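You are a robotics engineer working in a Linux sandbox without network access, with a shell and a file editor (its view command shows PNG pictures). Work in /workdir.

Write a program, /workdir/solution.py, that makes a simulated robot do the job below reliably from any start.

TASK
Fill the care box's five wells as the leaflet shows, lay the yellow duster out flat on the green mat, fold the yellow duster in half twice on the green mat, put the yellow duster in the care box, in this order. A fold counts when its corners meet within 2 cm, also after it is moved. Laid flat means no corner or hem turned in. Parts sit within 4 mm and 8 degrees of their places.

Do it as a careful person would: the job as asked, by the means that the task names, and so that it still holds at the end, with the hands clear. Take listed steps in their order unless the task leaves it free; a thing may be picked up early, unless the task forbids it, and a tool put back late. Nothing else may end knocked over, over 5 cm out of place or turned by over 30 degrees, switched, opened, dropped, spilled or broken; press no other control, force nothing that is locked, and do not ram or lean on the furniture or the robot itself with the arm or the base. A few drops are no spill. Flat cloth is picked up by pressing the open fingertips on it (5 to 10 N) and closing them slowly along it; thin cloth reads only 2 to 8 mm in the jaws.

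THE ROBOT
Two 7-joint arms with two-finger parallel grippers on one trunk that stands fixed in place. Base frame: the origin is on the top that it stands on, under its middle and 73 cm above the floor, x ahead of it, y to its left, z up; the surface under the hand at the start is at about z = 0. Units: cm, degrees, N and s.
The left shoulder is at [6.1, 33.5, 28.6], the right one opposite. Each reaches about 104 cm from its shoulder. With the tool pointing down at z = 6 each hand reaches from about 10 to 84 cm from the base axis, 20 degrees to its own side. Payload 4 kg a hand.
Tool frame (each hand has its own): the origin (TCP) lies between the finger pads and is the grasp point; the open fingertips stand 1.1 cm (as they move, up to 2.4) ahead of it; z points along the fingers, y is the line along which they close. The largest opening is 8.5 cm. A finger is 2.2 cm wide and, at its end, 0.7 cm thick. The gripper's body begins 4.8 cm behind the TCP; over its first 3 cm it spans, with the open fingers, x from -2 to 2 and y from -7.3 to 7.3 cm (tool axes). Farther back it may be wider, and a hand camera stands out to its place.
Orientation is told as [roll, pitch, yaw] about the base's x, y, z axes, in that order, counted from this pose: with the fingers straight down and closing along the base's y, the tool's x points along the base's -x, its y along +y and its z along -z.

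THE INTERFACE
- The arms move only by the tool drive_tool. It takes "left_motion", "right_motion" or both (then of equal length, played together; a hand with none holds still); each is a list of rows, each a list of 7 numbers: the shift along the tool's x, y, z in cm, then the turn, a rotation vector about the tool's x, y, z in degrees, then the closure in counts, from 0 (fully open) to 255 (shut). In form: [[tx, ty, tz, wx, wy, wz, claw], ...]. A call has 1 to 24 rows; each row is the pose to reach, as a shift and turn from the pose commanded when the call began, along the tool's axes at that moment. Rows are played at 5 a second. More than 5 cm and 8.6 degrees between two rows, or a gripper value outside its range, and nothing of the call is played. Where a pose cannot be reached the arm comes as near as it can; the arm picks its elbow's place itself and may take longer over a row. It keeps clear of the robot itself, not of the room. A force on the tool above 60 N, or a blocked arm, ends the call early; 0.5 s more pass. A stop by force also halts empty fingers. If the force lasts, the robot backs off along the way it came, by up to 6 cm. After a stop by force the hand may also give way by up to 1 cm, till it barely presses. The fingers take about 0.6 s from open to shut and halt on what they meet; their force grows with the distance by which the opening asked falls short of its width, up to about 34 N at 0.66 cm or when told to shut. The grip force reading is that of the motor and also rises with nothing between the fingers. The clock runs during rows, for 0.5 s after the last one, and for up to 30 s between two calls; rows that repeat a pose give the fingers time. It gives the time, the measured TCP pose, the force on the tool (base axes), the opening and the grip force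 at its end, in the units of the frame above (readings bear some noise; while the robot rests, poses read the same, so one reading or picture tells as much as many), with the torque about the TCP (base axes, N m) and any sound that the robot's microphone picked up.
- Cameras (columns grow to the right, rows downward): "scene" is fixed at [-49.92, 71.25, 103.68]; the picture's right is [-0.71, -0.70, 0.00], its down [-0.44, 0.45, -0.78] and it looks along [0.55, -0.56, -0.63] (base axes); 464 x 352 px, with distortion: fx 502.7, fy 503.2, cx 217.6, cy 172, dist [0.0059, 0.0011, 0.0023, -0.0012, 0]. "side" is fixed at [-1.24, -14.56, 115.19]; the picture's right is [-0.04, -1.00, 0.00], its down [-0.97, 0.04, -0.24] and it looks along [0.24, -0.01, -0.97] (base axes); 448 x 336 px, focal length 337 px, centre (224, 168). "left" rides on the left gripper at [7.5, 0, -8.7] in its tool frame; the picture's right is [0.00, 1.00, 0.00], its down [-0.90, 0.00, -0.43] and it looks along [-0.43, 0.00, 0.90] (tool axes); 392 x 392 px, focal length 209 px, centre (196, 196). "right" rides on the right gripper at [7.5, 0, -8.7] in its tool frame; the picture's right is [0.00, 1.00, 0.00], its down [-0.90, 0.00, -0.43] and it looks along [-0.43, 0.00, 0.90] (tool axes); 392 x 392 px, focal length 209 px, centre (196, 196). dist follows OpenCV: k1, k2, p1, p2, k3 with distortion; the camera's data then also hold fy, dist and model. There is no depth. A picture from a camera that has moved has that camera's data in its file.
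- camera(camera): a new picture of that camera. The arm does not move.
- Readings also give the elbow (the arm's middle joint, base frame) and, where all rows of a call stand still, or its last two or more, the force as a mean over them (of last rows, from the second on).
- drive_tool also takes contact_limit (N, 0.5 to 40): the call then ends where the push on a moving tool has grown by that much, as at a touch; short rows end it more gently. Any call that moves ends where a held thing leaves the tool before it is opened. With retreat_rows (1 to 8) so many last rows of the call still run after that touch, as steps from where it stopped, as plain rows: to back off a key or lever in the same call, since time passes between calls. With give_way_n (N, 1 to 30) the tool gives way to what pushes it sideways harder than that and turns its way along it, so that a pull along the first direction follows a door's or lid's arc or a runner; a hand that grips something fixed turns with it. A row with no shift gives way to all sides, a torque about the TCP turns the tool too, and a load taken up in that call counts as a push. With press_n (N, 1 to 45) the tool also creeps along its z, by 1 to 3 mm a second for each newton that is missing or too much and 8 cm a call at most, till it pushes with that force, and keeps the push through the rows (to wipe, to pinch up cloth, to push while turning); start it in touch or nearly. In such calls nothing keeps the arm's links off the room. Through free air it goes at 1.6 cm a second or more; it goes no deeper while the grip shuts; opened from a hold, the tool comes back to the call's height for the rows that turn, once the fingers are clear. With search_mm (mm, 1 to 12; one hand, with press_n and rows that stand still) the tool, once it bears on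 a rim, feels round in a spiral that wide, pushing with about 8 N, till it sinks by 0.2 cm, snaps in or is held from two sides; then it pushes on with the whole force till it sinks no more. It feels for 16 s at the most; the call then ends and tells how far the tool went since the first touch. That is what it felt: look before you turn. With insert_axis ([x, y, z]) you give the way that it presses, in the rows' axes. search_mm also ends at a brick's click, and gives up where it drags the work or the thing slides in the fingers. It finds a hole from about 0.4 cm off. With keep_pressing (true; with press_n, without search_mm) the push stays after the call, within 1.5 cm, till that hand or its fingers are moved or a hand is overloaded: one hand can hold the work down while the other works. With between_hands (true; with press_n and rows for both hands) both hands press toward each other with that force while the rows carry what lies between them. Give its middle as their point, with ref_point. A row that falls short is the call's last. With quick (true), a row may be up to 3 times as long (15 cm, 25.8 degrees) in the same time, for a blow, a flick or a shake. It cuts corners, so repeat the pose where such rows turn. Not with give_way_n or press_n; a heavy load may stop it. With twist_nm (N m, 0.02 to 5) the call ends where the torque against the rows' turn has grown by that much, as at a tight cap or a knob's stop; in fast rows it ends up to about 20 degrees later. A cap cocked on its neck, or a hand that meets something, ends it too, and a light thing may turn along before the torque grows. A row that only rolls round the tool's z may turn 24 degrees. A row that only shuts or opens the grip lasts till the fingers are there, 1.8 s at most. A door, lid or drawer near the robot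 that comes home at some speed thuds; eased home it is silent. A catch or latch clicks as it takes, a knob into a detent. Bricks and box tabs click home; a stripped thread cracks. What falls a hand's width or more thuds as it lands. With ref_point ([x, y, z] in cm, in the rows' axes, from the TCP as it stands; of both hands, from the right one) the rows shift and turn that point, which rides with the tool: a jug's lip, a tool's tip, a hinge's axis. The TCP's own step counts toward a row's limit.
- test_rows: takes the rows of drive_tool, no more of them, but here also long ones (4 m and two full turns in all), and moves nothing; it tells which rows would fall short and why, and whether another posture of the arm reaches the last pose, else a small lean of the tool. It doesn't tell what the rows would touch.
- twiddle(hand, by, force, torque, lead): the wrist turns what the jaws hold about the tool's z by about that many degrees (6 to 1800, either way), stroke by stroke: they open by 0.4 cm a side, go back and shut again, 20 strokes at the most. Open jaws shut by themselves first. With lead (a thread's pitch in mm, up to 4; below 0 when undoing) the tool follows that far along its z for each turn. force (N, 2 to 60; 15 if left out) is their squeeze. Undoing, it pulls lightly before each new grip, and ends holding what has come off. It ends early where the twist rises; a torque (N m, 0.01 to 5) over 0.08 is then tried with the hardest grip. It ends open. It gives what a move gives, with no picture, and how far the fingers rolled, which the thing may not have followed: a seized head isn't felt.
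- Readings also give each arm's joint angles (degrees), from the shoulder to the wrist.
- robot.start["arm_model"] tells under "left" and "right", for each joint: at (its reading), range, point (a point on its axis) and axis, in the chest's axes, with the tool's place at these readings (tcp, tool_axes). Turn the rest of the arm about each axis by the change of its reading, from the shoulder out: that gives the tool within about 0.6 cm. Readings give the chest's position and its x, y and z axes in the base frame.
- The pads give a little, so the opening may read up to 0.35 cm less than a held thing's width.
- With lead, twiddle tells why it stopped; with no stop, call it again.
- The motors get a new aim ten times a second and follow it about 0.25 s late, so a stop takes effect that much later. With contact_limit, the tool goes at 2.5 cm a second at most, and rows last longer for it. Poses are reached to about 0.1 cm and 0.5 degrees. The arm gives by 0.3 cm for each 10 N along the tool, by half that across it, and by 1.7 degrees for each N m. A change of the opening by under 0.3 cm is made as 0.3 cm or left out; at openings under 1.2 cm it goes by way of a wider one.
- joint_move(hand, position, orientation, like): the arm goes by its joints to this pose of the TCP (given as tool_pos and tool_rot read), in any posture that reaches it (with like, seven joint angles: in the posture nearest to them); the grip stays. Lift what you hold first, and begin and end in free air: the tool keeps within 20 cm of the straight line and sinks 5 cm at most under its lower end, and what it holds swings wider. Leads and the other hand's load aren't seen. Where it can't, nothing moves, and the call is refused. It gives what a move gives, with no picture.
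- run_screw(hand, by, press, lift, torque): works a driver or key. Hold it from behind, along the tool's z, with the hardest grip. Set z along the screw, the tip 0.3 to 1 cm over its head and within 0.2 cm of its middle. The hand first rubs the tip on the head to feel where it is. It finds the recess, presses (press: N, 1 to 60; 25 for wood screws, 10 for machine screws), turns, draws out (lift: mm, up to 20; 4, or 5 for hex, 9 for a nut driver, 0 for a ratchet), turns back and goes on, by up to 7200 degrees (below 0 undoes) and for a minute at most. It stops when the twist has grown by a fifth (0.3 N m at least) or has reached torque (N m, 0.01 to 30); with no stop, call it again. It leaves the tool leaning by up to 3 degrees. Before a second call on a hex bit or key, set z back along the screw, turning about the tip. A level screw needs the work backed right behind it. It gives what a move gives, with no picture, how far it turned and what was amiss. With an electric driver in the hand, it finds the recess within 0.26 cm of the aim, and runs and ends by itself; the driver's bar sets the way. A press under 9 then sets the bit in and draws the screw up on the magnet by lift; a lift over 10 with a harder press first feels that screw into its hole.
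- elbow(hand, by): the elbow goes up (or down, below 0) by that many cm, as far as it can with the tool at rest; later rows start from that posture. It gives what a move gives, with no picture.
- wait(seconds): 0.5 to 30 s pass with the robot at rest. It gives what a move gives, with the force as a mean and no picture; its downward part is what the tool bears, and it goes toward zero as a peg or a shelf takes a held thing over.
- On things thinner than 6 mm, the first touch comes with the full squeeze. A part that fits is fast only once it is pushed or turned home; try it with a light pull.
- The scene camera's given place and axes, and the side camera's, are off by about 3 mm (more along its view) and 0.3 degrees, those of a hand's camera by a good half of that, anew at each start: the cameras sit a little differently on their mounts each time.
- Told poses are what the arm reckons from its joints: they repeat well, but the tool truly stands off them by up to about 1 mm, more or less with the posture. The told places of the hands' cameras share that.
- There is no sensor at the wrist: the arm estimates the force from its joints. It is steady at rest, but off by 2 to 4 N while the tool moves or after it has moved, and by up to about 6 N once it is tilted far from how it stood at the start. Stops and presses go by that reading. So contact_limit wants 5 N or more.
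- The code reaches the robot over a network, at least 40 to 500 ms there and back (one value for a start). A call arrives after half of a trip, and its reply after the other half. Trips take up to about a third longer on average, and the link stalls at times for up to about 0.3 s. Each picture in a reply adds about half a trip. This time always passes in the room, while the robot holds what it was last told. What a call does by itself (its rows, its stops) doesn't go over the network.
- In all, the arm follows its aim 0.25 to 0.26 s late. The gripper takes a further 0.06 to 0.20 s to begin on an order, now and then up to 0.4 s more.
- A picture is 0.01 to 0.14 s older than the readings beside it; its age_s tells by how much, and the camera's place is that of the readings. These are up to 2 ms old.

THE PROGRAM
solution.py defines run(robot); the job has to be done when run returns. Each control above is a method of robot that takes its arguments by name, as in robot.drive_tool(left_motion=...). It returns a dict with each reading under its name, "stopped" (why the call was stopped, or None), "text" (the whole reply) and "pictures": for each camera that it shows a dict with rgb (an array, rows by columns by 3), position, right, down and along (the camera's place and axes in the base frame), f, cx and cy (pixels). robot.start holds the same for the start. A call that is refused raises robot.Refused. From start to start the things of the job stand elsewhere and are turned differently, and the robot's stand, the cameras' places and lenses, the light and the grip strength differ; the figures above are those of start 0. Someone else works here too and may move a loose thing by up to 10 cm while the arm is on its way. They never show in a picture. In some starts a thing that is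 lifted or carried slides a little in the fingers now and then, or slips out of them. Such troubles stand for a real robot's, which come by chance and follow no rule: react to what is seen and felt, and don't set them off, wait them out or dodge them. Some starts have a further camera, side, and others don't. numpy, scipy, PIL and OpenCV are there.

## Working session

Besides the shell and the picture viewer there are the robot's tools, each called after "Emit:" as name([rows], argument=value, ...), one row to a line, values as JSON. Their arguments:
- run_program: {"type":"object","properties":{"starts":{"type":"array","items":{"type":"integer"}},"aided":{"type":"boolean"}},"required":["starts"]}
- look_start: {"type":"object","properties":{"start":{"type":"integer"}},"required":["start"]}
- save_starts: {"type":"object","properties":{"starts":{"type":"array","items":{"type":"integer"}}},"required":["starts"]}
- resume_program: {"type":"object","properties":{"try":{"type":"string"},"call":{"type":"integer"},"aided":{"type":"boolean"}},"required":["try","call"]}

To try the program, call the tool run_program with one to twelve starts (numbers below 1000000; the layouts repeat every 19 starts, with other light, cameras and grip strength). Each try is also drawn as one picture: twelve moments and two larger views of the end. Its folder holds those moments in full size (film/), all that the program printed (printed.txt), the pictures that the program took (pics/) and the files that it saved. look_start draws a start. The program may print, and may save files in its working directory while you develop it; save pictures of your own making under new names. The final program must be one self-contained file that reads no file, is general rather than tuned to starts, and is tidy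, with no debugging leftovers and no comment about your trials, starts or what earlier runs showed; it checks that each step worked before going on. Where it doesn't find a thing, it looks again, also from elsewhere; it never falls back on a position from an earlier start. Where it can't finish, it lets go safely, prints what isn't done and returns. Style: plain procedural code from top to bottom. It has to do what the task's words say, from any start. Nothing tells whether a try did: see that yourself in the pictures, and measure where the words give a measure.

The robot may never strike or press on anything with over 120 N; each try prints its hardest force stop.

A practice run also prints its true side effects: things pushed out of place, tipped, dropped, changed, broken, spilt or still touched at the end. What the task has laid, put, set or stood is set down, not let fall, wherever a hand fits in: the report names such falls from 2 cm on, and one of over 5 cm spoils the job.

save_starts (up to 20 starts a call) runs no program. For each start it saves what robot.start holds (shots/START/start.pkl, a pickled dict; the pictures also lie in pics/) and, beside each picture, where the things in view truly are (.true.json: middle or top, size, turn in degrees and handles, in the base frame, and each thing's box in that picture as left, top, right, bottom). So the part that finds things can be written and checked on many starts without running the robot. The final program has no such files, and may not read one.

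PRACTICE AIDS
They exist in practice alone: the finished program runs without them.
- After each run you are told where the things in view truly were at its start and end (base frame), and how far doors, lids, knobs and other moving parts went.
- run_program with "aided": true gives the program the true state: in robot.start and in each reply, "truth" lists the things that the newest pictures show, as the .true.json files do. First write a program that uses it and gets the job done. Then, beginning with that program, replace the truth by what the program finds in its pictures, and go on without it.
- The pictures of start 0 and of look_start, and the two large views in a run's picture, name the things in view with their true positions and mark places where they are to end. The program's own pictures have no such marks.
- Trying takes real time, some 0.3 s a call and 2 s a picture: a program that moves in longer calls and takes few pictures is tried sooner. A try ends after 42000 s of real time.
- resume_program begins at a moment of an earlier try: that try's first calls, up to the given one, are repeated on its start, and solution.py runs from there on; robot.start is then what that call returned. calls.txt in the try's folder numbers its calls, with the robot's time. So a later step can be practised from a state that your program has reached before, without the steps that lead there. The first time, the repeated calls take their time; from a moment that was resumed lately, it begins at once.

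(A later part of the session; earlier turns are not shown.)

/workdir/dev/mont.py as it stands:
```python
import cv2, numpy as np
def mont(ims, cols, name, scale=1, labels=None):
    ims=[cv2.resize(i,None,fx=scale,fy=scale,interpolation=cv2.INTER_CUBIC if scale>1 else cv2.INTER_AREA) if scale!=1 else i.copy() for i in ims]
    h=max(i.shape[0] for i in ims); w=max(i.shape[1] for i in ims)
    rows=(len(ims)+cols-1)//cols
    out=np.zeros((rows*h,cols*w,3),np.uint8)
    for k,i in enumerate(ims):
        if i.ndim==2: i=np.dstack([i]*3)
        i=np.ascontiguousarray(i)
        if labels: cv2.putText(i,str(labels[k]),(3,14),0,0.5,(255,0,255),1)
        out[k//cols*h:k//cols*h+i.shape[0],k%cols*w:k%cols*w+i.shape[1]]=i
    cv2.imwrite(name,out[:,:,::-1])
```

```bash
cd /workdir && cat s/parts.py
```

```text
# ---------------------------------------------------------------- planning a part's move

def body(name, middle, axes):
    return middle + SKINS[name, 0.8][0] @ axes.T


def obstacles(but=None):
    """Points on what a hand must keep off: the robot's feet and mast, the box, the leaflet and the other parts."""
    points = [ring(ORIGIN, 4.8, z) for z in (2, 5)] + [frame([-2.5, 0], 0, 17.5, 5, z) for z in (8, 11)]
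    points += [ring([-0.3 * z, 0], 2.5, 10 + z, 8) for z in range(0, 50, 3)]
    points += [ring(s, 6.0, z, 24) for s in SHOULDER.values() for z in range(2, 36, 2)]
    centre, yaw = S['box']
    points += [frame(centre, yaw, BOX_LENGTH - d, BOX_WIDTH - d, BOX_RIM, 0.5) for d in (0, 2 * BOX_WALL)]
    points += [frame(centre + WELL_ROW * way(yaw), yaw, INSERT_WIDTH, BOX_WIDTH - 2, WELL_TOP)]
    points += [body(name, pose[:3], part_axes(pose)[0])[::2] for name, pose in S['parts'].items() if name != but]
    return np.vstack(points + [leaflet()])


def leaflet():
    return in_box([[15 + 0.35 * z, y, z] for y in range(-26, 17, 3) for z in range(3, 28, 3)])


def in_box(points):
    centre, yaw = S['box']
    return centre + np.asarray(points, float) @ turn(UP, yaw).T


def well_mouth(index):
    return in_box([WELL_ROW, (*WELLS, SLOT)[index][0], WELL_TOP])


def clearance(p, R, gap, points):
    """Least distance from the points and the table to the fingers, the gripper, its camera and the wrist."""
    q = (points[np.linalg.norm(points - p + 12 * R[:, 2], axis=1) < 24] - p) @ R
    q[:, 1] = np.abs(q[:, 1])
    tip = np.interp(gap, [4, 8.5], [TIP, 1.1])
    boxes = np.array([[-1.1, gap / 2, tip - 3.8, 1.1, gap / 2 + 0.75, tip],
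                      [-1.4, gap / 2, -4.8, 1.4, gap / 2 + 2.6, tip - 3.4],
                      [-2, 0, -9, 2, 7.3, -4.8], [-4.2, 0, -WRIST, 4.2, 4.6, -7.8], [0, 0, -14, 10.5, 3, -7.2]])
    outside = np.maximum(boxes[:, None, :3] - q, q - boxes[:, None, 3:])
    apart = np.linalg.norm(np.maximum(outside, 0), axis=2) + np.minimum(outside.max(axis=2), 0)
    above_table = p[2] + np.minimum(boxes[2:, :3] * R[2], boxes[2:, 3:] * R[2]).sum(axis=1).min() - 0.6
    return float(np.min(apart - [[0], [0.2], [0.5], [1], [1]], initial=min(5, above_table)))


def hand_cost(hand, p, R, gap, points, need):
    """What speaks against going straight down to a pose; infinite if the hand cannot."""
    reach = min(slack(hand, p + z * UP, R) for z in (0, 12))
    room = min(clearance(p + z * UP, R, gap, points) for z in (0, 3, 9)) if reach >= 0 else -1
    if room < need:
        return np.inf
    wrist = p - WRIST * R[:, 2]
    crossing = max(0, 32 - dist(wrist, SHOULDER[other(hand)]))
    return 4 * max(0, 3 - reach) + 15 * max(0, need + 1 - room) + 0.04 * abs(posture(hand, p, R)[0][6]) + 2 * crossing


def stands(name, pose):
    up = part_axes(pose)[0, 2, 2]
    return (abs(up) if name == 'cork' else up) > 0.97


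def grips(name, pose, tilt):
    """Tool poses that grip a part as it stands or lies, each with the width that the jaws span."""
    size, A = PARTS[name]['size'], part_axes(pose)[0]
    on_end = abs(A[2, 2]) > 0.97
    if name == 'cork':
        lines = [(heading(A[:, k]) + s, size[k]) for k in (0, 1) for s in (90, -90) if abs(A[2, k]) < 0.5]
    else:
        lines = [(pose[3] + a, size[0]) for a in range(0, 360, 15 if on_end else 180)]
    if abs(A[2, 2]) < 0.2 and size[2] < 7.5:
        lines += [(pose[3] + a, size[2]) for a in (90, -90)]
    below = 1.15 * np.cos(np.radians(tilt)) + 1.1 * abs(np.sin(np.radians(tilt)))
    found = []
    for yaw, width in lines:
        if on_end:
            pad = pose[:3] + (PARTS[name]['bare'] + below - size[2] / 2) * UP
        else:
            pad = pose[:3] + 0.5 * A[:, 2] * (name != 'cork' and abs(way(yaw) @ A[:, 2]) > 0.1)
            pad[2] = max(pad[2] - 0.2, floor_under(pad[None])[0] + 0.35 + below)
        found.append((pad - (TIP - 1.15) * downward(yaw, tilt)[:, 2], downward(yaw, tilt), width))
    return found


def staging_spot():
    return at(S['mat'][0], MAT_TOP) - turn(UP, S['mat'][1]) @ [6, 11, 0]


def raising_costs(name, points):
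    """For a part that lies on the mat with its top toward each heading: what speaks against gripping it to stand it up."""
    p = staging_spot() + 2.8 * UP
    costs = np.array([min(hand_cost(hand, p, downward(a + 180, 50), 6, points, 0.3) for hand in HANDS)
                      for a in range(0, 360, 15)])
    costs = np.minimum(costs, np.roll(costs, 12)) if name == 'cork' else costs
    return np.maximum(costs, np.maximum(np.roll(costs, 1), np.roll(costs, -1)) / 2)


def best_put(hand, name, hold, goal, points, raising=None):
    """The cheapest (cost, pose) in which a hand sets a held part down: in a well, or standing or lying on the mat."""
    offset, relative, width = hold
    upright = np.degrees(np.arctan2(relative[0, 2], -relative[2, 2]))
    upright = wrap(2 * upright) / 2 if name == 'cork' else upright
    if abs(relative[1, 2]) > 0.5:
        tilts = (0,) if goal == 'lie' else ()
    else:
        tilts = (wrap(upright + 90), wrap(upright - 90)) if goal == 'lie' else (upright,)
    foot = at(well_mouth(goal), BOX_WALL) if isinstance(goal, int) else staging_spot()
    best = (np.inf, None)
    for tilt in (t for t in tilts if abs(t) < 61):
        for yaw in range(0, 360, 15):
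            R = downward(S['box'][1] + yaw, tilt)
            A = R @ relative
            askance = abs(A[:, 0] @ way(S['box'][1] + 90)) * (name == 'cork')
            if isinstance(goal, int) and askance > 0.1:
                continue
            cost = 0.5 * abs(tilt) + 0.3 * max(0, -tilt)
            cost += raising[round(heading(A[:, 2]) / 15) % 24] if goal == 'lie' else 6 * askance
            p = foot + half_height(name, A[None])[0] * UP - R @ offset
            if cost < best[0]:
                best = min(best, (cost + hand_cost(hand, p, R, width + 0.9, points, 0.1), (p, R)), key=lambda b: b[0])
    return best


def plan_moves(name, index, spare, need):
    """Ways to bring a part into its well, or a step nearer to that by way of the mat; the best first."""
    pose, points = S['parts'][name], obstacles(name)
    A, upright = part_axes(pose)[0], stands(name, pose)
    goals = {index: 0, 'stand': 30} if upright else {'stand': 0, 'lie': 60}
    raising = None if upright else raising_costs(name, points)
    plans = []
    for tilt in (0, 10, -10, 20, -20, 30, -30, 40, -40, 50, -50, 60):
        if upright and len(plans) > 5 and 0.7 * abs(tilt) > sorted(plan['cost'] for plan in plans)[2]:
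            break
        for hand in HANDS:
            takes = [(hand_cost(hand, p, R, min(width + spare, 8.5), points, need), p, R, width)
                     for p, R, width in grips(name, pose, tilt)]
            for cost, p, R, width in sorted(takes, key=lambda take: take[0])[:2 if len(takes) > 6 else 6]:
                hold = ((pose[:3] - p) @ R, R.T @ A, width)
                for goal, detour in goals.items() if cost < np.inf else ():
                    more, put = best_put(hand, name, hold, goal, points, raising)
                    if more < np.inf:
                        plans.append(dict(cost=cost + more + detour + 0.2 * abs(tilt), hand=hand, tilt=tilt, goal=goal,
                                          take=(p, R), put=put, hold=hold, gap=min(width + spare, 8.5)))
                    if more < 20 and cost < 20:
                        break
    return sorted(plans, key=lambda plan: plan['cost'])


def carry_way(name, plan, lead):
    """Waypoints for the loaded hand, as low as is clear of everything; lead is the arm's way to the part."""
    hand, (offset, relative, width) = plan['hand'], plan['hold']
    points = obstacles(name)
    tree, load = spatial.cKDTree(points), body(name, offset, relative)[::3]
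    choices = sorted(((rise, bow) for rise in np.arange(2.5, 15, 1.25) for bow in (0, 6, -6, 12, -12, 20, -20)),
                     key=lambda c: c[0] + 0.2 * abs(c[1]))
    refusals = 0
    for rise, bow in choices:
        z = max(plan['take'][0][2], plan['put'][0][2]) + rise
        ends = raised(plan['take'], z), raised(plan['put'], z)
        for p, R in route(hand, *ends, bow, 24)[::-1]:
            carried = p + load @ R.T
            if (carried[:, 2].min() < 1.5 or tree.query(carried, distance_upper_bound=1.3)[0].min() < 1.3
                    or slack(hand, p, R) < -1 or clearance(p, R, width, points) < 0.8):
                break
        else:
            path = [ends[0]] + route(hand, *ends, bow)
            if reachable({hand: lead + path + [plan['put']]}):
                return path
            refusals += 1
            if refusals == 4:
                break
    return None


def hover(hand, pose):
    """Goes by the joints to a place well above a pose. Returns whether the arm did."""
    return any(repose(hand, raised(pose, z)) for z in (26, 22, 18))


def choose_move(name, index):
    """The best plan for a part that the arm can follow, with the other hand parked. Where it has no way, it goes by its joints."""
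    for by_joints, spare, need in ((False, 2.2, 0.3), (True, 2.2, 0.3), (False, 1.0, -0.4), (True, 1.0, -0.4)):
        failures = {hand: 0 for hand in HANDS}
        for plan in plan_moves(name, index, spare, need):
            hand = plan['hand']
            if failures[hand] < 4:
                park(other(hand))
                if by_joints:
                    move({hand: [raised(S['aim'][hand], 26)]})
                    lead = hover(hand, plan['take']) and reachable({hand: [plan['take']]}) and [plan['take']]
                else:
                    lead = free_way(hand, plan['take'])
                plan['way'] = lead and carry_way(name, plan, lead)
                log('PLAN', name, hand, plan['goal'], 'cost %.0f tilt %d w %.1f' % (plan['cost'], plan['tilt'], plan['hold'][2]), plan['take'][0], round(lean_and_yaw(plan['take'][1])[1]), round(lean_and_yaw(plan['put'][1])[1]), by_joints, bool(lead), plan['way'] and plan['way'][4][0])  #D
                if plan['way'] or lead and by_joints:
                    return plan
                failures[hand] += 1
    return None


# ---------------------------------------------------------------- looking round

def view(hand, eye, yaw=0):
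    """A picture from a hand's camera at about eye, or None if the arm does not get there."""
    pose = eye_pose(hand, eye, yaw)
    if pose is None:
        return None
    if dist(S['aim'][other(hand)][0], pose[0]) < 36:
        park(other(hand))
    return picture(hand, 'view') if travel(hand, pose) else None


def views_of(place, height):
    """Pictures of a place from several sides, one at a time."""
    for side, yaw in ((0, 0), (12, 30), (-12, -30), (0, -70), (0, 70)):
        eye = np.array([max(place[0] + 8, 24), place[1] + side, height])
        for hand in sorted(HANDS, key=lambda h: abs(dist(eye, SHOULDER[h]) - 45)):
            pic = view(hand, eye, yaw)
            if pic:
                yield pic
                break


def search_part(name, place):
    """Looks for a part round a place, then all over the table, and notes where it and the loose ones near it are."""
    box = S['box'][0]
    for centre, height in ((place, 32), (box - [22, 0, 0], 44), (box - [22, -30, 0], 44), (box - [8, 24, 0], 44)):
        pics = []
        for pic in views_of(centre, height):
            pics.append(pic)
            pose = find_part(name, pics) if len(pics) > 1 else None
            if pose is not None:
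                S['parts'][name] = pose
                told(name)  #D
                for near in set(S['parts']) - S['seated'] - {name}:
                    pose = find_part(near, pics, S['parts'][near], 9, 0.45)
                    S['parts'][near] = S['parts'][near] if pose is None else pose
                return
            if len(pics) == 3:
                break
    raise Failed(f'the {name} is nowhere to be seen')


def first_look():
    """Finds the mat and the box. Returns the pictures."""
    pics = []
    for x, shift in ((36, 0), (30, 14), (42, -14)):
        move({h: [(np.array([x, measured(h)[0][1] + shift, 40.0]), S['aim'][h][1])] for h in HANDS}, hold=1)
        pics += [picture(hand, 'first') for hand in HANDS]
        S['mat'], S['box'] = find_mat(pics), find_box(pics)
        if S['mat'] and S['box']:
            return pics
    raise Failed('the mat or the box is nowhere to be seen')


def read_leaflet():
    """The well for each part, in the order of work. The sizes tell all but the two pots, whose order the leaflet shows."""
    for eye in ([0, -18, 30], [-2, -10, 30], [2, -20, 27]):
        R = downward(S['box'][1] + 180, -15)
        move({'right': [(in_box(eye) - R @ EYE, R)]}, hold=1)
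        pic = picture('right', 'leaflet')
        sheet = cover(pic, in_box([[15 + 0.35 * z, y, z] for y in (-25, 0) for z in (1, 25)])) & (pic['open'] > 0)
        tone = pic['tone']
        paper = np.median(tone[sheet & (tone[..., 1] >= np.percentile(tone[sheet][:, 1], 70))], axis=0)
        red, blue = ((tone - paper) @ np.float32(tint) for tint in ([1, -1, 0], [0, -1, 1]))
        spots = [blur(sheet * shade, 3) for shade in (-red - np.abs(blue), np.minimum(blue, -2 * red))]
        (_, green, _, at_green), (_, slate, _, at_blue) = (cv2.minMaxLoc(spot) for spot in spots)
        apart = np.subtract(at_green, at_blue)
        log('leaflet', green, slate, at_green, at_blue)  #D
        if min(green, slate) > 0.04 and 2 * abs(apart[1]) < abs(apart[0]) < 60:
            pots = ('green pot', 'blue pot')[::1 if apart[0] * (pic['right'] @ way(S['box'][1] + 90)) > 0 else -1]
            return {'jar': 1, 'bottle': 0, pots[0]: 2, pots[1]: 3, 'cork': 4}
    raise Failed('the leaflet cannot be read')


def survey(pics):
    """Brings both arms to their working posture and finds the parts."""
    move({'right': [(at(S['aim']['right'][0] - [10, 0, 0], 38), downward(180))]})
    for hand, y in (('right', -25), ('left', 15)):
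        pose = eye_pose(hand, np.array([31, y, 46]), 0)
        if not repose(hand, pose):
            park(other(hand))
            repose(hand, pose)
        pics.append(picture(hand, 'survey'))
    poses = {name: find_part(name, pics) for name in PARTS}
    S['parts'] = {name: pose for name, pose in poses.items() if pose is not None}
    for name in S['parts']: told(name)  #D
    for name in set(PARTS) - set(S['parts']):
        search_part(name, in_box([-22, -8, 0]))


# ---------------------------------------------------------------- filling the wells

def take_part(name, plan):
    """Checks from close by that the part is where planned, and grips it. Returns whether the hand holds it."""
    hand, (p, R), width = plan['hand'], plan['take'], plan['hold'][2]
    was = S['parts'][name]
    travel(hand, raised(plan['take'], was[2] + half_height(name, part_axes(was))[0] + 5))
    stay([hand], [0])
    pic = picture(hand, 'over_' + name[:3])
    pose = find_part(name, [pic], was, 13, 0.4)
    if pose is None or abs(wrap(pose[4] - was[4])) > 35:
        log('NOT THERE', name, was, pose)  #D
        search_part(name, was)
        return False
    if was[4] % 90:
        pose = climb(lambda guesses: rate(name, [pic], guesses)[0], was, [0.4, 0.4, 0, 5, 0, 0], 3)[0]
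    S['parts'][name] = pose
    told(name)  #D
    p, R, spanned = min(grips(name, pose, plan['tilt']), key=lambda grip: np.linalg.norm(grip[1] - R))
    if dist(pose, was) > 0.9 or spanned != width or np.linalg.norm(R - plan['take'][1]) > 0.35:
        log('MOVED', name, was, pose)  #D
        return False
    plan['take'], plan['hold'] = (p, R), ((pose[:3] - p) @ R, R.T @ part_axes(pose)[0], width)
    settle(hand, (at(p, S['aim'][hand][0][2]), R, claw(plan['gap'])))
    if move({hand: [(p, R)]}, step=0.5, contact_limit=10):
        stay([hand], [claw(width + 0.8), SHUT, SHUT])
        show(hand, 'gripped')  #D
        if abs(reading(hand, 'finger_gap') - width) < 0.5:
            return True
    let_go(hand, plan['gap'])
    return False


def let_go(hand, gap):
    stay([hand], [claw(gap)] * 6, [0, 0, 1.5, 4, 7, 10])


def holds_part(hand, width):
    return reading(hand, 'finger_gap') > width - 0.7


def set_down(hand, pose, width):
    p, R = pose
    move({hand: [(p + 1.5 * UP, R)]}, step=2.5, hold=1)
    move({hand: [(p - 0.8 * UP, R)]}, step=0.25, contact_limit=6)
    show(hand, 'staged')  #D
    let_go(hand, width + 1.6)


def set_on_mat(name, plan):
    (p, R), (offset, relative, width) = plan['put'], plan['hold']
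    set_down(plan['hand'], plan['put'], width)
    A = R @ relative
    tilt = 90 * round(np.degrees(np.arccos(np.clip(A[2, 2], -1, 1))) / 90)
    if tilt == 90:
        angles = [heading(A[:, 2]), 90, 90 * (name == 'cork' and abs(A[2, 1]) > 0.7)]
    else:
        angles = [heading(A[:, 0]) * (name == 'cork'), 0, 0]
    S['parts'][name] = resting(name, np.array([[*(p + R @ offset), *angles]]))[0]


def refit_box(pic, hidden=False):
    """Notes the box's place from a close picture. Returns its pose (x, y, yaw, rise), or None if it is not there."""
    for name in S['seated']:
        pose = S['parts'][name]
        hidden = hidden | cover(pic, body(name, pose[:3], 1.1 * part_axes(pose)[0]))
    box, contrast = fit_box(pic, [*S['box'][0][:2], S['box'][1]], 0.5, hidden)
    log('box', box, 'contrast %.2f' % contrast, (true('care box') or {}).get('centre'))  #D
    if contrast < 0.35:
        return None
    S['box'] = at(box, 0), float(box[2])
    return box


def seat(name, index):
    return np.array([*at(well_mouth(index), BOX_WALL + PARTS[name]['size'][2] / 2), S['box'][1], 0, 0])


def aim_at_well(name, plan):
    """The pose that sets the held part's foot in its well's mouth, from one picture of both; None if the box has gone."""
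    hand, (offset, relative, width) = plan['hand'], plan['hold']
    p, R = measured(hand)
    pic = picture(hand, 'held_' + name[:3])
    box = refit_box(pic, cover(pic, p + body(name, offset, 1.15 * relative) @ R.T))
    if box is None:
        return None
    middle, A = fit_held(name, pic, p + R @ offset + box[3] * UP, R @ relative, R)
    axis = A[:, 2] * np.sign(A[2, 2])
    foot = (middle - axis * PARTS[name]['size'][2] / 2 - p) @ R
    log('held', S['guess'])  #D
    if axis[2] < np.cos(np.radians(2.5)):
        R = turn(np.cross(axis, UP), np.degrees(np.arccos(axis[2]))) @ R
    if name == 'cork':
        R = turn(UP, wrap(2 * (box[2] - heading(A[:, 0]))) / 2) @ R
    return well_mouth(plan['goal']) + box[3] * UP - R @ foot, R


def insert(name, plan):
    """Lowers a held part into its well, feeling round for the mouth if it meets the rim. Returns whether it is in."""
    hand, (p, R), width = plan['hand'], plan['put'], plan['hold'][2]
    depth = WELL_TOP - BOX_WALL
    probes = 0.15 * np.array([i * way(0) + j * way(60) for i in range(-4, 5) for j in range(-2, 3)])
    probes = probes[np.argsort(np.linalg.norm(probes * [1, 1.6, 0], axis=1))]
    for height, tries in ((4, 9), (2.5, 9), (5, 23)):
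        settle(hand, (p + (depth + height) * UP, R))
        target = holds_part(hand, width) and aim_at_well(name, plan)
        if not target:
            return False
        mouth, R = target
        p = mouth - depth * UP
        for probe in probes[:tries] @ turn(UP, lean_and_yaw(R)[1]).T:
            settle(hand, (mouth + probe + 0.8 * UP, R), step=1.5)
            t = true(NAMES[name]); log('probe', probe, t and np.array(t['centre']) - true('care box')['centre'] - [WELL_ROW, (*WELLS, SLOT)[plan['goal']][0], 0])  #D
            move({hand: [(p + probe - 0.5 * UP, R)]}, step=0.25, contact_limit=6)
            sunk = mouth[2] - measured(hand)[0][2]
            log('sunk %.2f' % sunk, reading(hand, 'wrist_force'))  #D
            if not holds_part(hand, width):
                return False
            if sunk > 1.2:
                return True
            stay([hand], [SHUT], [0.6])
    return False


def move_part(name, index):
    """One grip's worth of bringing a part to its well."""
    plan = choose_move(name, index)
    if plan is None:
        search_part(name, S['parts'][name])
        plan = choose_move(name, index)
    if plan is None:
        raise Failed(f'no hand can take the {name} where it is')
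    hand, width = plan['hand'], plan['hold'][2]
    if not take_part(name, plan):
        return
    if plan['way']:
        move({hand: [raised(S['aim'][hand], plan['way'][0][0][2])] + plan['way'][1:]}, step=2.5)
    else:
        move({hand: [raised(S['aim'][hand], 26)]}, step=2.5)
        if not hover(hand, plan['put']):
            return set_down(hand, plan['take'], width)
    if holds_part(hand, width) and plan['goal'] == index and insert(name, plan):
        let_go(hand, width + 0.9)
        S['parts'][name] = seat(name, index)
        S['seated'].add(name)
    elif not holds_part(hand, width):
        log('LOST', name)  #D
        place = measured(hand)[0]
        let_go(hand, 8.5)
        search_part(name, place)
    elif plan['goal'] == index:
        put_back(name, plan)
    else:
        set_on_mat(name, plan)


def put_back(name, plan):
    """Stands a part that would not go in on the mat, and finds the box anew."""
    hand = plan['hand']
    plan['take'], plan['put'] = S['aim'][hand], best_put(hand, name, plan['hold'], 'stand', obstacles(name))[1]
    move({hand: [raised(plan['take'], 20)] + route(hand, raised(plan['take'], 20), raised(plan['put'], 20))}, step=2.5)
    set_on_mat(name, plan)
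    for pic in views_of(S['box'][0] - [8, 0, 0], 44):
        box = find_box([pic])
        if box:
            S['box'] = box
            return
    raise Failed('the box is nowhere to be seen')


def unseated(wells):
    """The parts that no picture shows standing in their wells."""
    doubtful = set(wells)
    for count, pic in enumerate(views_of(in_box([WELL_ROW + 4, 0, 0]), 32)):
        refit_box(pic)
        for name in list(doubtful):
            gain, seen = rate(name, [pic], seat(name, wells[name]) + np.outer([0, 2.2], np.eye(6)[2]))
            log('seat', name, gain, seen)  #D
            if gain[0] > max(2 + 0.2 * seen[0], 0.9 * gain[1]):
                doubtful.remove(name)
        if not doubtful or count == 2:
            break
    return doubtful


def fill_wells():
    pics = first_look()
    wells = read_leaflet()
    survey(pics)
    for _ in range(2):
        for name, index in wells.items():
            for _ in range(12):
                if name not in S['seated']:
                    move_part(name, index)
            if name not in S['seated']:
                raise Failed(f'the {name} does not go into its well')
        S['seated'] -= unseated(wells)
        if len(S['seated']) == len(wells):
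            return
        for name in set(wells) - S['seated']:
            search_part(name, S['parts'][name])
    raise Failed('a part does not stay in its well')
```

```bash
cd /workdir && for s in 28 32; do echo == $s; grep -v "LAG\|probe\|sunk\|gripped" runs/032_start$s/log.txt | cut -c1-210 | tail -42; done
```

```text
== 28
[  0.0|   0|0] KEY 3.0 -1
[  5.1|  19|5] leaflet 0.13649526238441467 0.2181091010570526 (200, 297) (179, 294)
[ 26.6|  75|12] found jar [10.94 -4.31  2.4   0.    0.    0.  ] ([11.0, -4.2, 2.4], -41.0, 0) [48.85  0.69]
[ 26.6|  75|12] found bottle [  6.25 -22.44   5.3    0.     0.     0.  ] ([6.3, -22.3, 5.3], -80.0, 0) [48.85  0.69]
[ 26.6|  75|12] found green pot [10.5  20.25  2.8   0.    0.    0.  ] ([10.7, 20.4, 2.8], -115.0, 0) [48.85  0.69]
[ 26.6|  75|12] found blue pot [ 14.81 -25.5    2.8    0.     0.     0.  ] ([14.9, -25.3, 2.8], 19.0, 0) [48.85  0.69]
[ 26.6|  75|12] found cork [ 10.56   5.12   3.5  111.     0.     0.  ] ([10.5, 5.3, 3.5], -165.0, 0) [48.85  0.69]
[ 33.6|  91|16] PLAN jar right 1 cost 7 tilt 0 w 4.8 [10.94 -4.31  5.5 ] -30 15 False True [18.14 -3.63 11.3 ]
[ 38.3| 104|20] found jar [11.   -4.12  2.4   0.    0.    0.  ] ([11.0, -4.2, 2.4], -41.0, 0) [34.75  0.88]
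[ 53.1| 146|29] box [35.87 -8.47  0.14 -0.15] contrast 0.86 [36.0, -8.5, 1.8]
[ 53.1| 146|29] held [0.27 0.09 0.   0.  ]
[ 61.7| 174|33] SHORT [25.91 -4.35  6.27] stopped in row 14 (right hand): the force on the tool changed by as much as was asked; the commanded pose now lies on the row's li
[ 63.9| 183|36] PLAN bottle right 0 cost 41 tilt -40 w 3.6 [  6.45 -21.69   6.71] 75 -60 False True [ 9.95 -8.83 12.51]
[ 69.0| 194|40] found bottle [  6.12 -22.5    5.3    0.     0.     0.  ] ([6.3, -22.3, 5.3], -80.0, 0) [56.27  0.84]
[ 88.7| 250|50] box [35.93 -8.39 -0.26 -0.02] contrast 0.82 [36.0, -8.5, 1.8]
[ 88.7| 250|50] held [ 0.12 -0.01 -0.12 -0.6 ]
[ 97.3| 278|54] SHORT [26.32  0.07  7.52] stopped in row 14 (right hand): the force on the tool changed by as much as was asked; the commanded pose now lies on the row's li
[106.3| 304|59] TEST left hand would fall short: row 16, 17, 18, 20 (row 16: the arm would meet the robot's body; short by 0.4 cm and 31.0 degrees; another posture of the arm reaches the last pose)
[106.3| 308|60] TEST left hand would fall short: row 16, 17, 18, 20 (row 16: the arm would meet the robot's body; short by 0.3 cm and 26.0 degrees; another posture of the arm reaches the last pose)
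[106.3| 311|61] TEST left hand would fall short: row 16, 17, 18, 20 (row 16: the arm would meet the robot's body; short by 0.4 cm and 31.0 degrees; another posture of the arm reaches the last pose)
[106.3| 314|62] TEST left hand would fall short: row 16, 17, 18, 20 (row 16: the arm would meet the robot's body; short by 0.3 cm and 27.0 degrees; another posture of the arm reaches the last pose)
[106.3| 314|62] PLAN green pot left 2 cost 44 tilt -30 w 3.4 [10.8  19.73  5.84] -60 135 False True None
[106.3| 319|64] TEST left hand would fall short: row 16, 17, 18, 20 (row 16: the arm would meet the robot's body; short by 0.4 cm and 35.0 degrees; another posture of the arm reaches the last pose)
[106.3| 322|65] TEST left hand would fall short: row 16, 17, 18, 20 (row 16: the arm would meet the robot's body; short by 0.4 cm and 35.0 degrees; another posture of the arm reaches the last pose)
[106.3| 325|66] TEST left hand would fall short: row 16, 17, 18, 20 (row 16: the arm would meet the robot's body; short by 0.4 cm and 29.0 degrees; another posture of the arm reaches the last pose)
[106.3| 328|67] TEST left hand would fall short: row 20 (row 20: the arm would meet the robot's body; short by 3.9 cm and 0.0 degrees; another posture of the arm reaches the last pose)
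[106.3| 328|67] PLAN green pot left 2 cost 47 tilt -30 w 3.4 [10.92 19.83  5.84] -45 135 False True None
[106.3| 329|69] PLAN green pot right 2 cost 47 tilt -10 w 3.4 [10.65 20.1   5.76] -45 60 False True [16.24  3.3  12.81]
[120.1| 353|74] found green pot [10.62 20.44  2.8   0.    0.    0.  ] ([10.7, 20.4, 2.8], -115.0, 0) [25.04  0.9 ]
[136.3| 397|83] box [35.87 -8.55  0.36  0.  ] contrast 0.77 [36.0, -8.6, 1.8]
[136.3| 397|83] held [ 0.07 -0.04  0.    0.  ]
[145.0| 422|87] SHORT [25.93 -9.63  6.51] stopped in row 15 (right hand): the force on the tool changed by as much as was asked; the commanded pose now lies on the row's li
[147.2| 434|90] PLAN blue pot right 3 cost 49 tilt -40 w 3.4 [ 14.81 -24.73   5.76] 90 -60 False True [ 14.47 -19.13  12.81]
[152.5| 445|94] NOT THERE blue pot [ 14.81 -25.5    2.8    0.     0.     0.  ] None
[167.4| 484|102] found blue pot [ -0.35   3.74   4.4  323.    72.5    0.  ] ([14.9, -25.3, 2.8], 19.0, 0) [40.44  0.9 ]
[181.2| 518|110] found blue pot [-1.01 -0.99  8.15 17.   60.    0.  ] ([14.9, -25.3, 2.8], 19.0, 0) [54.69  0.87]
[181.2| 519|110] FAILED no hand can take the blue pot where it is
== 32
[151.7| 399|83] TEST right hand would fall short: row 9, 10 (row 9: joint 4 at its end (1 is at the shoulder); short by 6.0 cm and 192.0 degrees; another posture of the arm reaches the last pose)
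[151.7| 404|84] TEST right hand would fall short: row 5, 6, 7, 8, 9, 10 (row 5: the arm would meet the robot's body; short by 10.0 cm and 20.0 degrees; another posture of the arm reaches the last pose)
[151.7| 404|84] PLAN blue pot right 3 cost 44 tilt -40 w 3.4 [ -0.17 -23.02   5.76] 135 -60 False False None
[151.7| 408|85] TEST right hand would fall short: row 8, 9, 10 (row 8: the arm would meet the robot's body; short by 3.6 cm and 160.0 degrees; another posture of the arm reaches the last pose)
[151.7| 412|86] TEST right hand would fall short: row 8, 9, 10 (row 8: the arm would meet the robot's body; short by 2.2 cm and 191.0 degrees; another posture of the arm reaches the last pose)
[151.7| 416|87] TEST right hand would fall short: row 8, 9, 10 (row 8: joint 6, 7 at its end (1 is at the shoulder); short by 1.3 cm and 40.0 degrees; another posture of the arm reaches the last pose)
[151.7| 423|88] TEST right hand would fall short: row 5, 6, 7, 8, 9, 10 (row 5: the arm would meet the robot's body; short by 11.1 cm and 23.0 degrees; another posture of the arm reaches the last pose)
[151.7| 427|89] TEST right hand would fall short: row 8, 9, 10 (row 8: the arm would meet the robot's body; short by 2.3 cm and 51.0 degrees; another posture of the arm reaches the last pose)
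[151.7| 427|89] PLAN blue pot right 3 cost 45 tilt -40 w 3.4 [ -0.29 -23.18   5.76] 150 -60 False False None
[151.7| 430|90] TEST left hand would fall short: row 7, 8, 9, 10 (row 7: the arm would meet the robot's body; short by 1.9 cm and 43.0 degrees; another posture of the arm reaches the last pose)
[151.7| 434|91] TEST left hand would fall short: row 7, 8, 9, 10 (row 7: joint 7 at its end (1 is at the shoulder); short by 1.5 cm and 31.0 degrees; another posture of the arm reaches the last pose)
[151.7| 437|92] TEST left hand would fall short: row 7, 8, 9, 10 (row 7: the arm would meet the robot's body; short by 1.9 cm and 45.0 degrees; another posture of the arm reaches the last pose)
[151.7| 440|93] TEST left hand would fall short: row 7, 8, 9, 10 (row 7: the arm would meet the robot's body; short by 1.8 cm and 44.0 degrees; another posture of the arm reaches the last pose)
[151.7| 440|93] PLAN blue pot left 3 cost 54 tilt -20 w 3.4 [  0.08 -23.27   5.83] 135 60 False False None
[151.7| 443|94] TEST left hand would fall short: row 7, 8, 9, 10 (row 7: the arm would meet the robot's body; short by 1.3 cm and 30.0 degrees; another posture of the arm reaches the last pose)
[151.7| 447|95] TEST left hand would fall short: row 7, 8, 9, 10 (row 7: joint 7 at its end (1 is at the shoulder); short by 0.9 cm and 19.0 degrees; another posture of the arm reaches the last pose)
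[151.7| 451|96] TEST left hand would fall short: row 7, 8, 9, 10 (row 7: the arm would meet the robot's body; short by 1.3 cm and 32.0 degrees; another posture of the arm reaches the last pose)
[151.7| 454|97] TEST left hand would fall short: row 7, 8, 9, 10 (row 7: the arm would meet the robot's body; short by 1.3 cm and 30.0 degrees; another posture of the arm reaches the last pose)
[151.7| 454|97] PLAN blue pot left 3 cost 54 tilt -20 w 3.4 [  0.17 -23.21   5.83] 120 60 False False None
[151.7| 457|98] PLAN blue pot left 3 cost 55 tilt 40 w 3.4 [ -0.17 -23.02   5.76] -45 -105 False True None
[151.7| 459|100] PLAN blue pot right 3 cost 56 tilt -50 w 3.4 [  0.83 -22.77   5.6 ] 60 -60 False True [ 11.76 -17.29  13.9 ]
[162.4| 477|104] found blue pot [ -0.06 -23.5    2.8    0.     0.     0.  ] ([0.1, -23.7, 2.8], 130.0, 0) [60.75  0.73]
[172.4| 502|109] SHORT [  2.54 -20.84  13.88] stopped in row 6 (right hand): the held thing left the tool; the commanded pose is now the measured one
[172.4| 502|109] LOST blue pot
[187.6| 540|118] found blue pot [1.69 3.12 2.8  0.   0.   0.  ] ([4.5, -25.6, 1.7], 62.0, 90) [21.71  0.4 ]
[193.7| 557|121] TEST right hand would fall short: row 10 (row 10: the arm would meet the robot's body; short by 0.7 cm and 0.0 degrees; no clear posture reaches the last pose from here; it does with the tool t
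[193.7| 559|122] TEST right hand would fall short: row 10 (row 10: the arm would meet the robot's body; short by 0.7 cm and 0.0 degrees; no clear posture reaches the last pose from here; it does with the tool t
[193.7| 561|123] TEST right hand would fall short: row 9, 10 (row 9: the arm would meet the robot's body; short by 4.2 cm and 15.0 degrees; no clear posture reaches the last pose from here; it does with the too
[193.7| 561|123] PLAN blue pot right 3 cost 89 tilt -30 w 3.4 [1.69 3.73 5.84] 90 -45 False False None
[193.7| 563|124] TEST right hand would fall short: row 9, 10 (row 9: the arm would meet the robot's body; short by 2.9 cm and 5.0 degrees; no clear posture reaches the last pose from here; it does with the tool
[193.7| 565|125] TEST right hand would fall short: row 9, 10 (row 9: the arm would meet the robot's body; short by 3.3 cm and 8.0 degrees; no clear posture reaches the last pose from here; it does with the tool
[193.7| 567|126] TEST right hand would fall short: row 9, 10 (row 9: the arm would meet the robot's body; short by 5.2 cm and 20.0 degrees; no clear posture reaches the last pose from here; it does with the too
[193.7| 567|126] PLAN blue pot right 3 cost 97 tilt -40 w 3.4 [1.49 3.87 5.76] 105 -60 False False None
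[193.7| 569|127] TEST right hand would fall short: row 10 (row 10: the arm would meet the robot's body; short by 0.7 cm and 0.0 degrees; no clear posture reaches the last pose from here; it does with the tool t
[193.7| 571|128] TEST right hand would fall short: row 10 (row 10: the arm would meet the robot's body; short by 0.7 cm and 0.0 degrees; no clear posture reaches the last pose from here; it does with the tool t
[193.7| 572|129] TEST right hand would fall short: row 9, 10 (row 9: the arm would meet the robot's body; short by 4.2 cm and 15.0 degrees; no clear posture reaches the last pose from here; it does with the too
[193.7| 572|129] PLAN blue pot right stand cost 110 tilt -30 w 3.4 [1.69 3.73 5.84] 90 15 False False None
[193.7| 577|131] PLAN blue pot right 3 cost 119 tilt -50 w 3.4 [2.15 3.92 5.6 ] 60 -60 False True [22.46 -9.47 18.9 ]
[204.7| 602|136] NOT THERE blue pot [1.69 3.12 2.8  0.   0.   0.  ] None
[210.2| 616|142] found blue pot [-2.76 -1.63  6.95  7.   70.    0.  ] ([4.5, -25.6, 1.7], 62.0, 90) [42.28  0.75]
[232.3| 664|152] found blue pot [-4.34 -1.22  8.45 32.   70.    0.  ] ([4.5, -25.6, 1.7], 62.0, 90) [51.5   0.75]
[232.3| 664|152] FAILED no hand can take the blue pot where it is
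```

```bash
cd /workdir && cat s/models.py; ls runs/032_start28/*.pkl runs/032_start32/*.pkl | sed 's/.*start//' | tr '\n' ' '; cat dev/t16.py
```

```text
# ---------------------------------------------------------------- finding the parts

def pot(colour):
    bands = [(0, 0, 'white'), (1, 0, 'white'), (1, 0.4, colour), (1, 0.8, 'white'), (1, 3.3, colour),
             (1, 4.0, 'white'), (1, 4.5, colour), (1, 5.6, colour), (0, 5.6, None)]
    return dict(size=(3.4, 3.4, 5.6), bare=3.25, colour=colour, profile=bands)


# For each part: its size, the height left bare under the fingertips when it is gripped, its telling
# colour, and its profile as (share of its width, height, material from there on).
PARTS = {
    'jar': dict(size=(4.8, 4.8, 4.8), bare=3.15, colour='gold', profile=[
        (0, 0, 'gold'), (1, 0, 'gold'), (1, 0.7, 'white'), (1, 2.4, 'gold'), (1, 4.8, 'gold'), (0, 4.8, None)]),
    'bottle': dict(size=(3.6, 3.6, 10.6), bare=4.2, colour='amber', profile=[
        (0, 0, 'amber'), (1, 0, 'amber'), (1, 1.8, 'white'), (1, 5.3, 'amber'), (1, 6.6, 'amber'),
        (0.55, 8.9, 'black'), (0.55, 10.6, 'black'), (0, 10.6, None)]),
    'green pot': pot('sage'),
    'blue pot': pot('blue'),
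    'cork': dict(size=(4.5, 2.4, 7.0), bare=4.4, colour='cork', profile=[
        (0, 0, 'cork'), (1, 0, 'cork'), (1, 7.0, 'cork'), (0, 7.0, None)]),
}


def section(name, step):
    """A part's cross-section: its corners, the middles of its sides and their normals, scaled by length."""
    a, b = PARTS[name]['size'][:2]
    corners = ring(ORIGIN, a / 2, 0, int(np.pi * a / step) + 1) if a == b else frame(ORIGIN, 0, a, b, 0, step)
    sides = np.roll(corners, -1, 0) - corners
    return corners, corners + sides / 2, np.cross(sides, UP)


def skin(name, step):
    """Patches of a part's surface about its middle: places, normals scaled by area, materials."""
    size, profile = PARTS[name]['size'], PARTS[name]['profile']
    places, normals, materials = [], [], []
    for (r0, z0, material), (r1, z1, _) in zip(profile, profile[1:]):
        count = int(np.ceil(np.hypot((r1 - r0) * size[1] / 2, z1 - z0) / step))
        for f in (np.arange(count) + 0.5) / count:
            r = r0 + f * (r1 - r0)
            _, middles, outs = section(name, step / max(r, 0.3))
            places.append(r * middles + (z0 + f * (z1 - z0) - size[2] / 2) * UP)
            normals.append(((z1 - z0) * outs - (r1 - r0) * np.outer((middles * outs).sum(axis=1), UP)) * r / count)
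            materials += [material] * len(middles)
    return np.vstack(places), np.vstack(normals), np.array(materials)


SKINS = {(name, step): skin(name, step) for name in PARTS for step in (0.8, 0.35)}


def part_axes(poses):
    """Axes of a part for each pose (x, y, z, heading, tilt, spin); its top points along the heading as it tilts."""
    return Rot.from_euler('ZYZ', np.atleast_2d(poses)[:, 3:], degrees=True).as_matrix()


def half_height(name, axes):
    size, up = np.array(PARTS[name]['size']), np.abs(axes[:, 2])
    if size[0] == size[1]:
        return (np.hypot(up[:, 0], up[:, 1]) * size[0] + up[:, 2] * size[2]) / 2
    return up @ size / 2


def resting(name, poses):
    """The poses with their heights set so that the part touches what is under it."""
    return np.column_stack([poses[:, :2], floor_under(poses) + half_height(name, part_axes(poses)), poses[:, 3:]])


def rate(name, pics, poses, step=0.35):
    """For each guessed pose of a part: the area that looks right less the area that does not, and the area in view."""
    places, normals, materials = SKINS[name, step]
    axes = part_axes(poses).transpose(0, 2, 1)
    points, facing = poses[:, None, :3] + places @ axes, normals @ axes
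    weights = np.where(materials == PARTS[name]['colour'], 1, 0.4) * (points[..., 2] > floor_under(poses)[:, None])
    gain, seen = np.zeros(len(poses)), np.zeros(len(poses))
    for pic in pics:
        ray, uv = pic['position'] - points, project(pic, points)
        area = np.maximum((ray * facing).sum(axis=2), 0) * pic['position'][2] ** 2 / np.maximum(ray[..., 2], 3) ** 3
        area *= sample(pic['open'], uv) * weights
        right = sum((area[:, materials == m] * sample(pic['maps'][m], uv[:, materials == m])).sum(axis=1)
                    for m in set(materials))
        whole = area.sum(axis=1)
        gain += np.maximum(2 * right - whole, -0.3 * whole)
        seen += whole
    return gain, seen


def find_part(name, pics, near=None, radius=14, share=0.2):
    """A part's pose as it stands, lies or leans; None if it is not in the pictures."""
    xs, ys = np.arange(-3, S['box'][0][0] + 15), np.arange(-66, S['mat'][0][1] + 12)
    places, hint = grid(xs, ys, 0), 0
    places[:, 2] = floor_under(places) + 3.5
    for pic in pics:
        plan = sample(pic['maps'][PARTS[name]['colour']] * pic['open'], project(pic, places.reshape(len(xs), -1, 3)))
        hint = np.maximum(hint, blur(plan, 1.2) - blur(plan, 4))
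    hint = hint.ravel() * (1 if near is None else np.hypot(*(places - near[:3])[:, :2].T) < radius)
    hint *= np.min([np.hypot(*(places - foot)[:, :2].T) for foot in (ORIGIN, *SHOULDER.values())], axis=0) > 6
    places = places[np.argsort(-hint)[:min(300, int((hint > 0.06).sum()))]]
    if not len(places):
        return None
    if name == 'cork':
        kinds = [[(a, tilt, spin) for a in range(0, 180, 20)] for tilt, spin in ((0, 0), (90, 0), (90, 90))]
    else:
        kinds = [[(0, 0, 0)], [(0, 180, 0)]] + [[(a + b, 90, 0) for a in range(0, 180, 30)] for b in (0, 180)]
    found = []
    for kind in kinds:
        poses = resting(name, np.array([[*p, *angles] for p in places for angles in kind]))
        pose = poses[np.argmax(rate(name, pics, poses, 0.8)[0])]
        pose, gain = climb(lambda guesses: rate(name, pics, resting(name, guesses))[0], pose,
                           [0.5, 0.5, 0, 8 * (len(kind) > 1), 0, 0], 4)
        pose = resting(name, pose[None])[0]
        found.append((gain * (1 if pose[4] == 0 else 0.88), pose))
        if pose[4] == 90 and len(pics) > 1:
            pose, gain = climb(lambda guesses: rate(name, pics, guesses, 0.8)[0], pose, [0.6, 0.6, 0.6, 8, 10, 0], 3)
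            if pose[2] - half_height(name, part_axes(pose))[0] > -0.5:
                found.append((0.76 * gain, pose))
    pose = max(found, key=lambda f: f[0])[1]
    gain, seen = rate(name, pics, pose[None])
    S['fit'] = (gain[0], gain[0] / (seen[0] + 1e-6), [round(f[0], 1) for f in found])  #D
    return pose if gain[0] > 2.5 and gain[0] > share * seen[0] else None


def part_edges(name, eye):
    """Points on the edges of a part as seen from eye, in its own axes, and the edges' directions."""
    size, profile = PARTS[name]['size'], np.array([p[:2] for p in PARTS[name]['profile'][1:-1]])
    corners, middles, outs = section(name, 0.15)
    front = ((eye - middles) * outs).sum(axis=1) > 0
    points, directions = [], []
    for r, z in profile:
        shown = front | (z == size[2])
        points.append(r * middles[shown] + (z - size[2] / 2) * UP)
        directions.append(np.cross(UP, outs[shown]))
    levels = np.arange(0.1, size[2], 0.15)
    levels = levels[np.interp(levels, profile[:, 1], profile[:, 0]) == 1]
    for corner in corners[front != np.roll(front, 1)]:
        points.append(corner + np.outer(levels - size[2] / 2, UP))
        directions.append(np.tile(0.15 * UP, (len(levels), 1)))
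    return np.vstack(points), np.vstack(directions)


def unspeckled(tone):
    """A picture's tone with the specks of cork wiped out, and a further channel that tells where they were."""
    def morph(image, kind, size):
        return cv2.morphologyEx(image, kind, np.ones((size, size)))

    rough = morph(morph(morph(tone[..., 2].copy(), cv2.MORPH_GRADIENT, 5), cv2.MORPH_CLOSE, 5), cv2.MORPH_OPEN, 15)
    return np.dstack([0.3 * morph(tone, cv2.MORPH_CLOSE, 9), 4 * np.clip(morph(rough, cv2.MORPH_ERODE, 5), 0.08, 0.3)])


def fit_held(name, pic, middle, axes, R):
    """Middle and axes of a part in the jaws of a tool with axes R, from its edges in the hand camera's picture."""
    def posed(guesses):
        spun = Rot.from_rotvec(np.outer(guesses[:, 3], R[:, 1]), degrees=True).as_matrix() @ axes
        return middle + guesses[:, :1] * np.cross(R[:, 1], UP) + guesses[:, 1:2] * R[:, 1] + guesses[:, 2:3] * UP, spun

    plain = unspeckled(pic['tone']) if name == 'cork' else pic['tone']
    guess = np.zeros(4)
    for reach in (4, 2, 1):
        (m,), (A,) = posed(guess[None])
        points, directions = part_edges(name, (pic['position'] - m) @ A)
        uv = project(pic, m + points @ A.T)
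        along = project(pic, m + (points + directions) @ A.T) - uv
        length = np.linalg.norm(along, axis=1)
        across = reach * along[:, ::-1] * [1, -1] / length[:, None]
        weights = length * sample(cv2.erode(pic['open'], np.ones((5, 5))), uv[None])[0]
        tone = blur(plain, 0.6 * reach)

        def score(guesses):
            ms, As = posed(guesses)
            uv = project(pic, ms[:, None] + points @ As.transpose(0, 2, 1))
            step = np.linalg.norm(sample(tone, uv + across) - sample(tone, uv - across), axis=2)
            return np.sqrt(step + 0.03) @ weights / weights.sum() - np.abs(guesses) @ [0.08, 0.06, 0.2, 0.03]

        guess = climb(score, guess, np.array([0.06, 0.06, 0.06, 0.8]) * reach, 3)[0]
    S['guess'] = guess  #D
    return [x[0] for x in posed(guess[None])]


28/p01_first.pkl 28/p02_first.pkl 28/p03_leaflet.pkl 28/p04_survey.pkl 28/p05_survey.pkl 28/p06_over_jar.pkl 28/p07_held_jar.pkl 28/p08_over_bot.pkl 28/p09_held_bot.pkl 28/p10_over_gre.pkl 28/p11_held_gre.pkl 28/p12_over_blu.pkl 28/p13_view.pkl 28/p14_view.pkl 28/p15_view.pkl 28/p16_view.pkl 32/p01_first.pkl 32/p02_first.pkl 32/p03_leaflet.pkl 32/p04_survey.pkl 32/p05_survey.pkl 32/p06_over_jar.pkl 32/p07_held_jar.pkl 32/p08_over_bot.pkl 32/p09_held_bot.pkl 32/p10_over_gre.pkl 32/p11_over_gre.pkl 32/p12_held_gre.pkl 32/p13_over_blu.pkl 32/p14_view.pkl 32/p15_view.pkl 32/p16_over_blu.pkl 32/p17_view.pkl 32/p18_view.pkl 32/p19_view.pkl 32/p20_view.pkl import sys,glob,pickle,cv2; sys.path.insert(0,'dev')
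from mont import mont
fs=[f for d in sys.argv[1].split('+') for f in sorted(glob.glob('runs/'+d+'*/p[0-9]*.pkl')) if any(t in f.split('/')[-1] for t in sys.argv[2].split(','))]
mont([pickle.load(open(f,'rb'))['pic']['rgb'].copy() for f in fs],int(sys.argv[3]),'v/a.png',float(sys.argv[4]),labels=[f[5:8]+' '+f.split('/')[-1][:-4] for f in fs])
```

```bash
cd /workdir && python3 dev/t16.py 032_start28+032_start32 p12_over,p13_,p14_,p15_,p16_ 5 1.0
```

```text
(no output)
```

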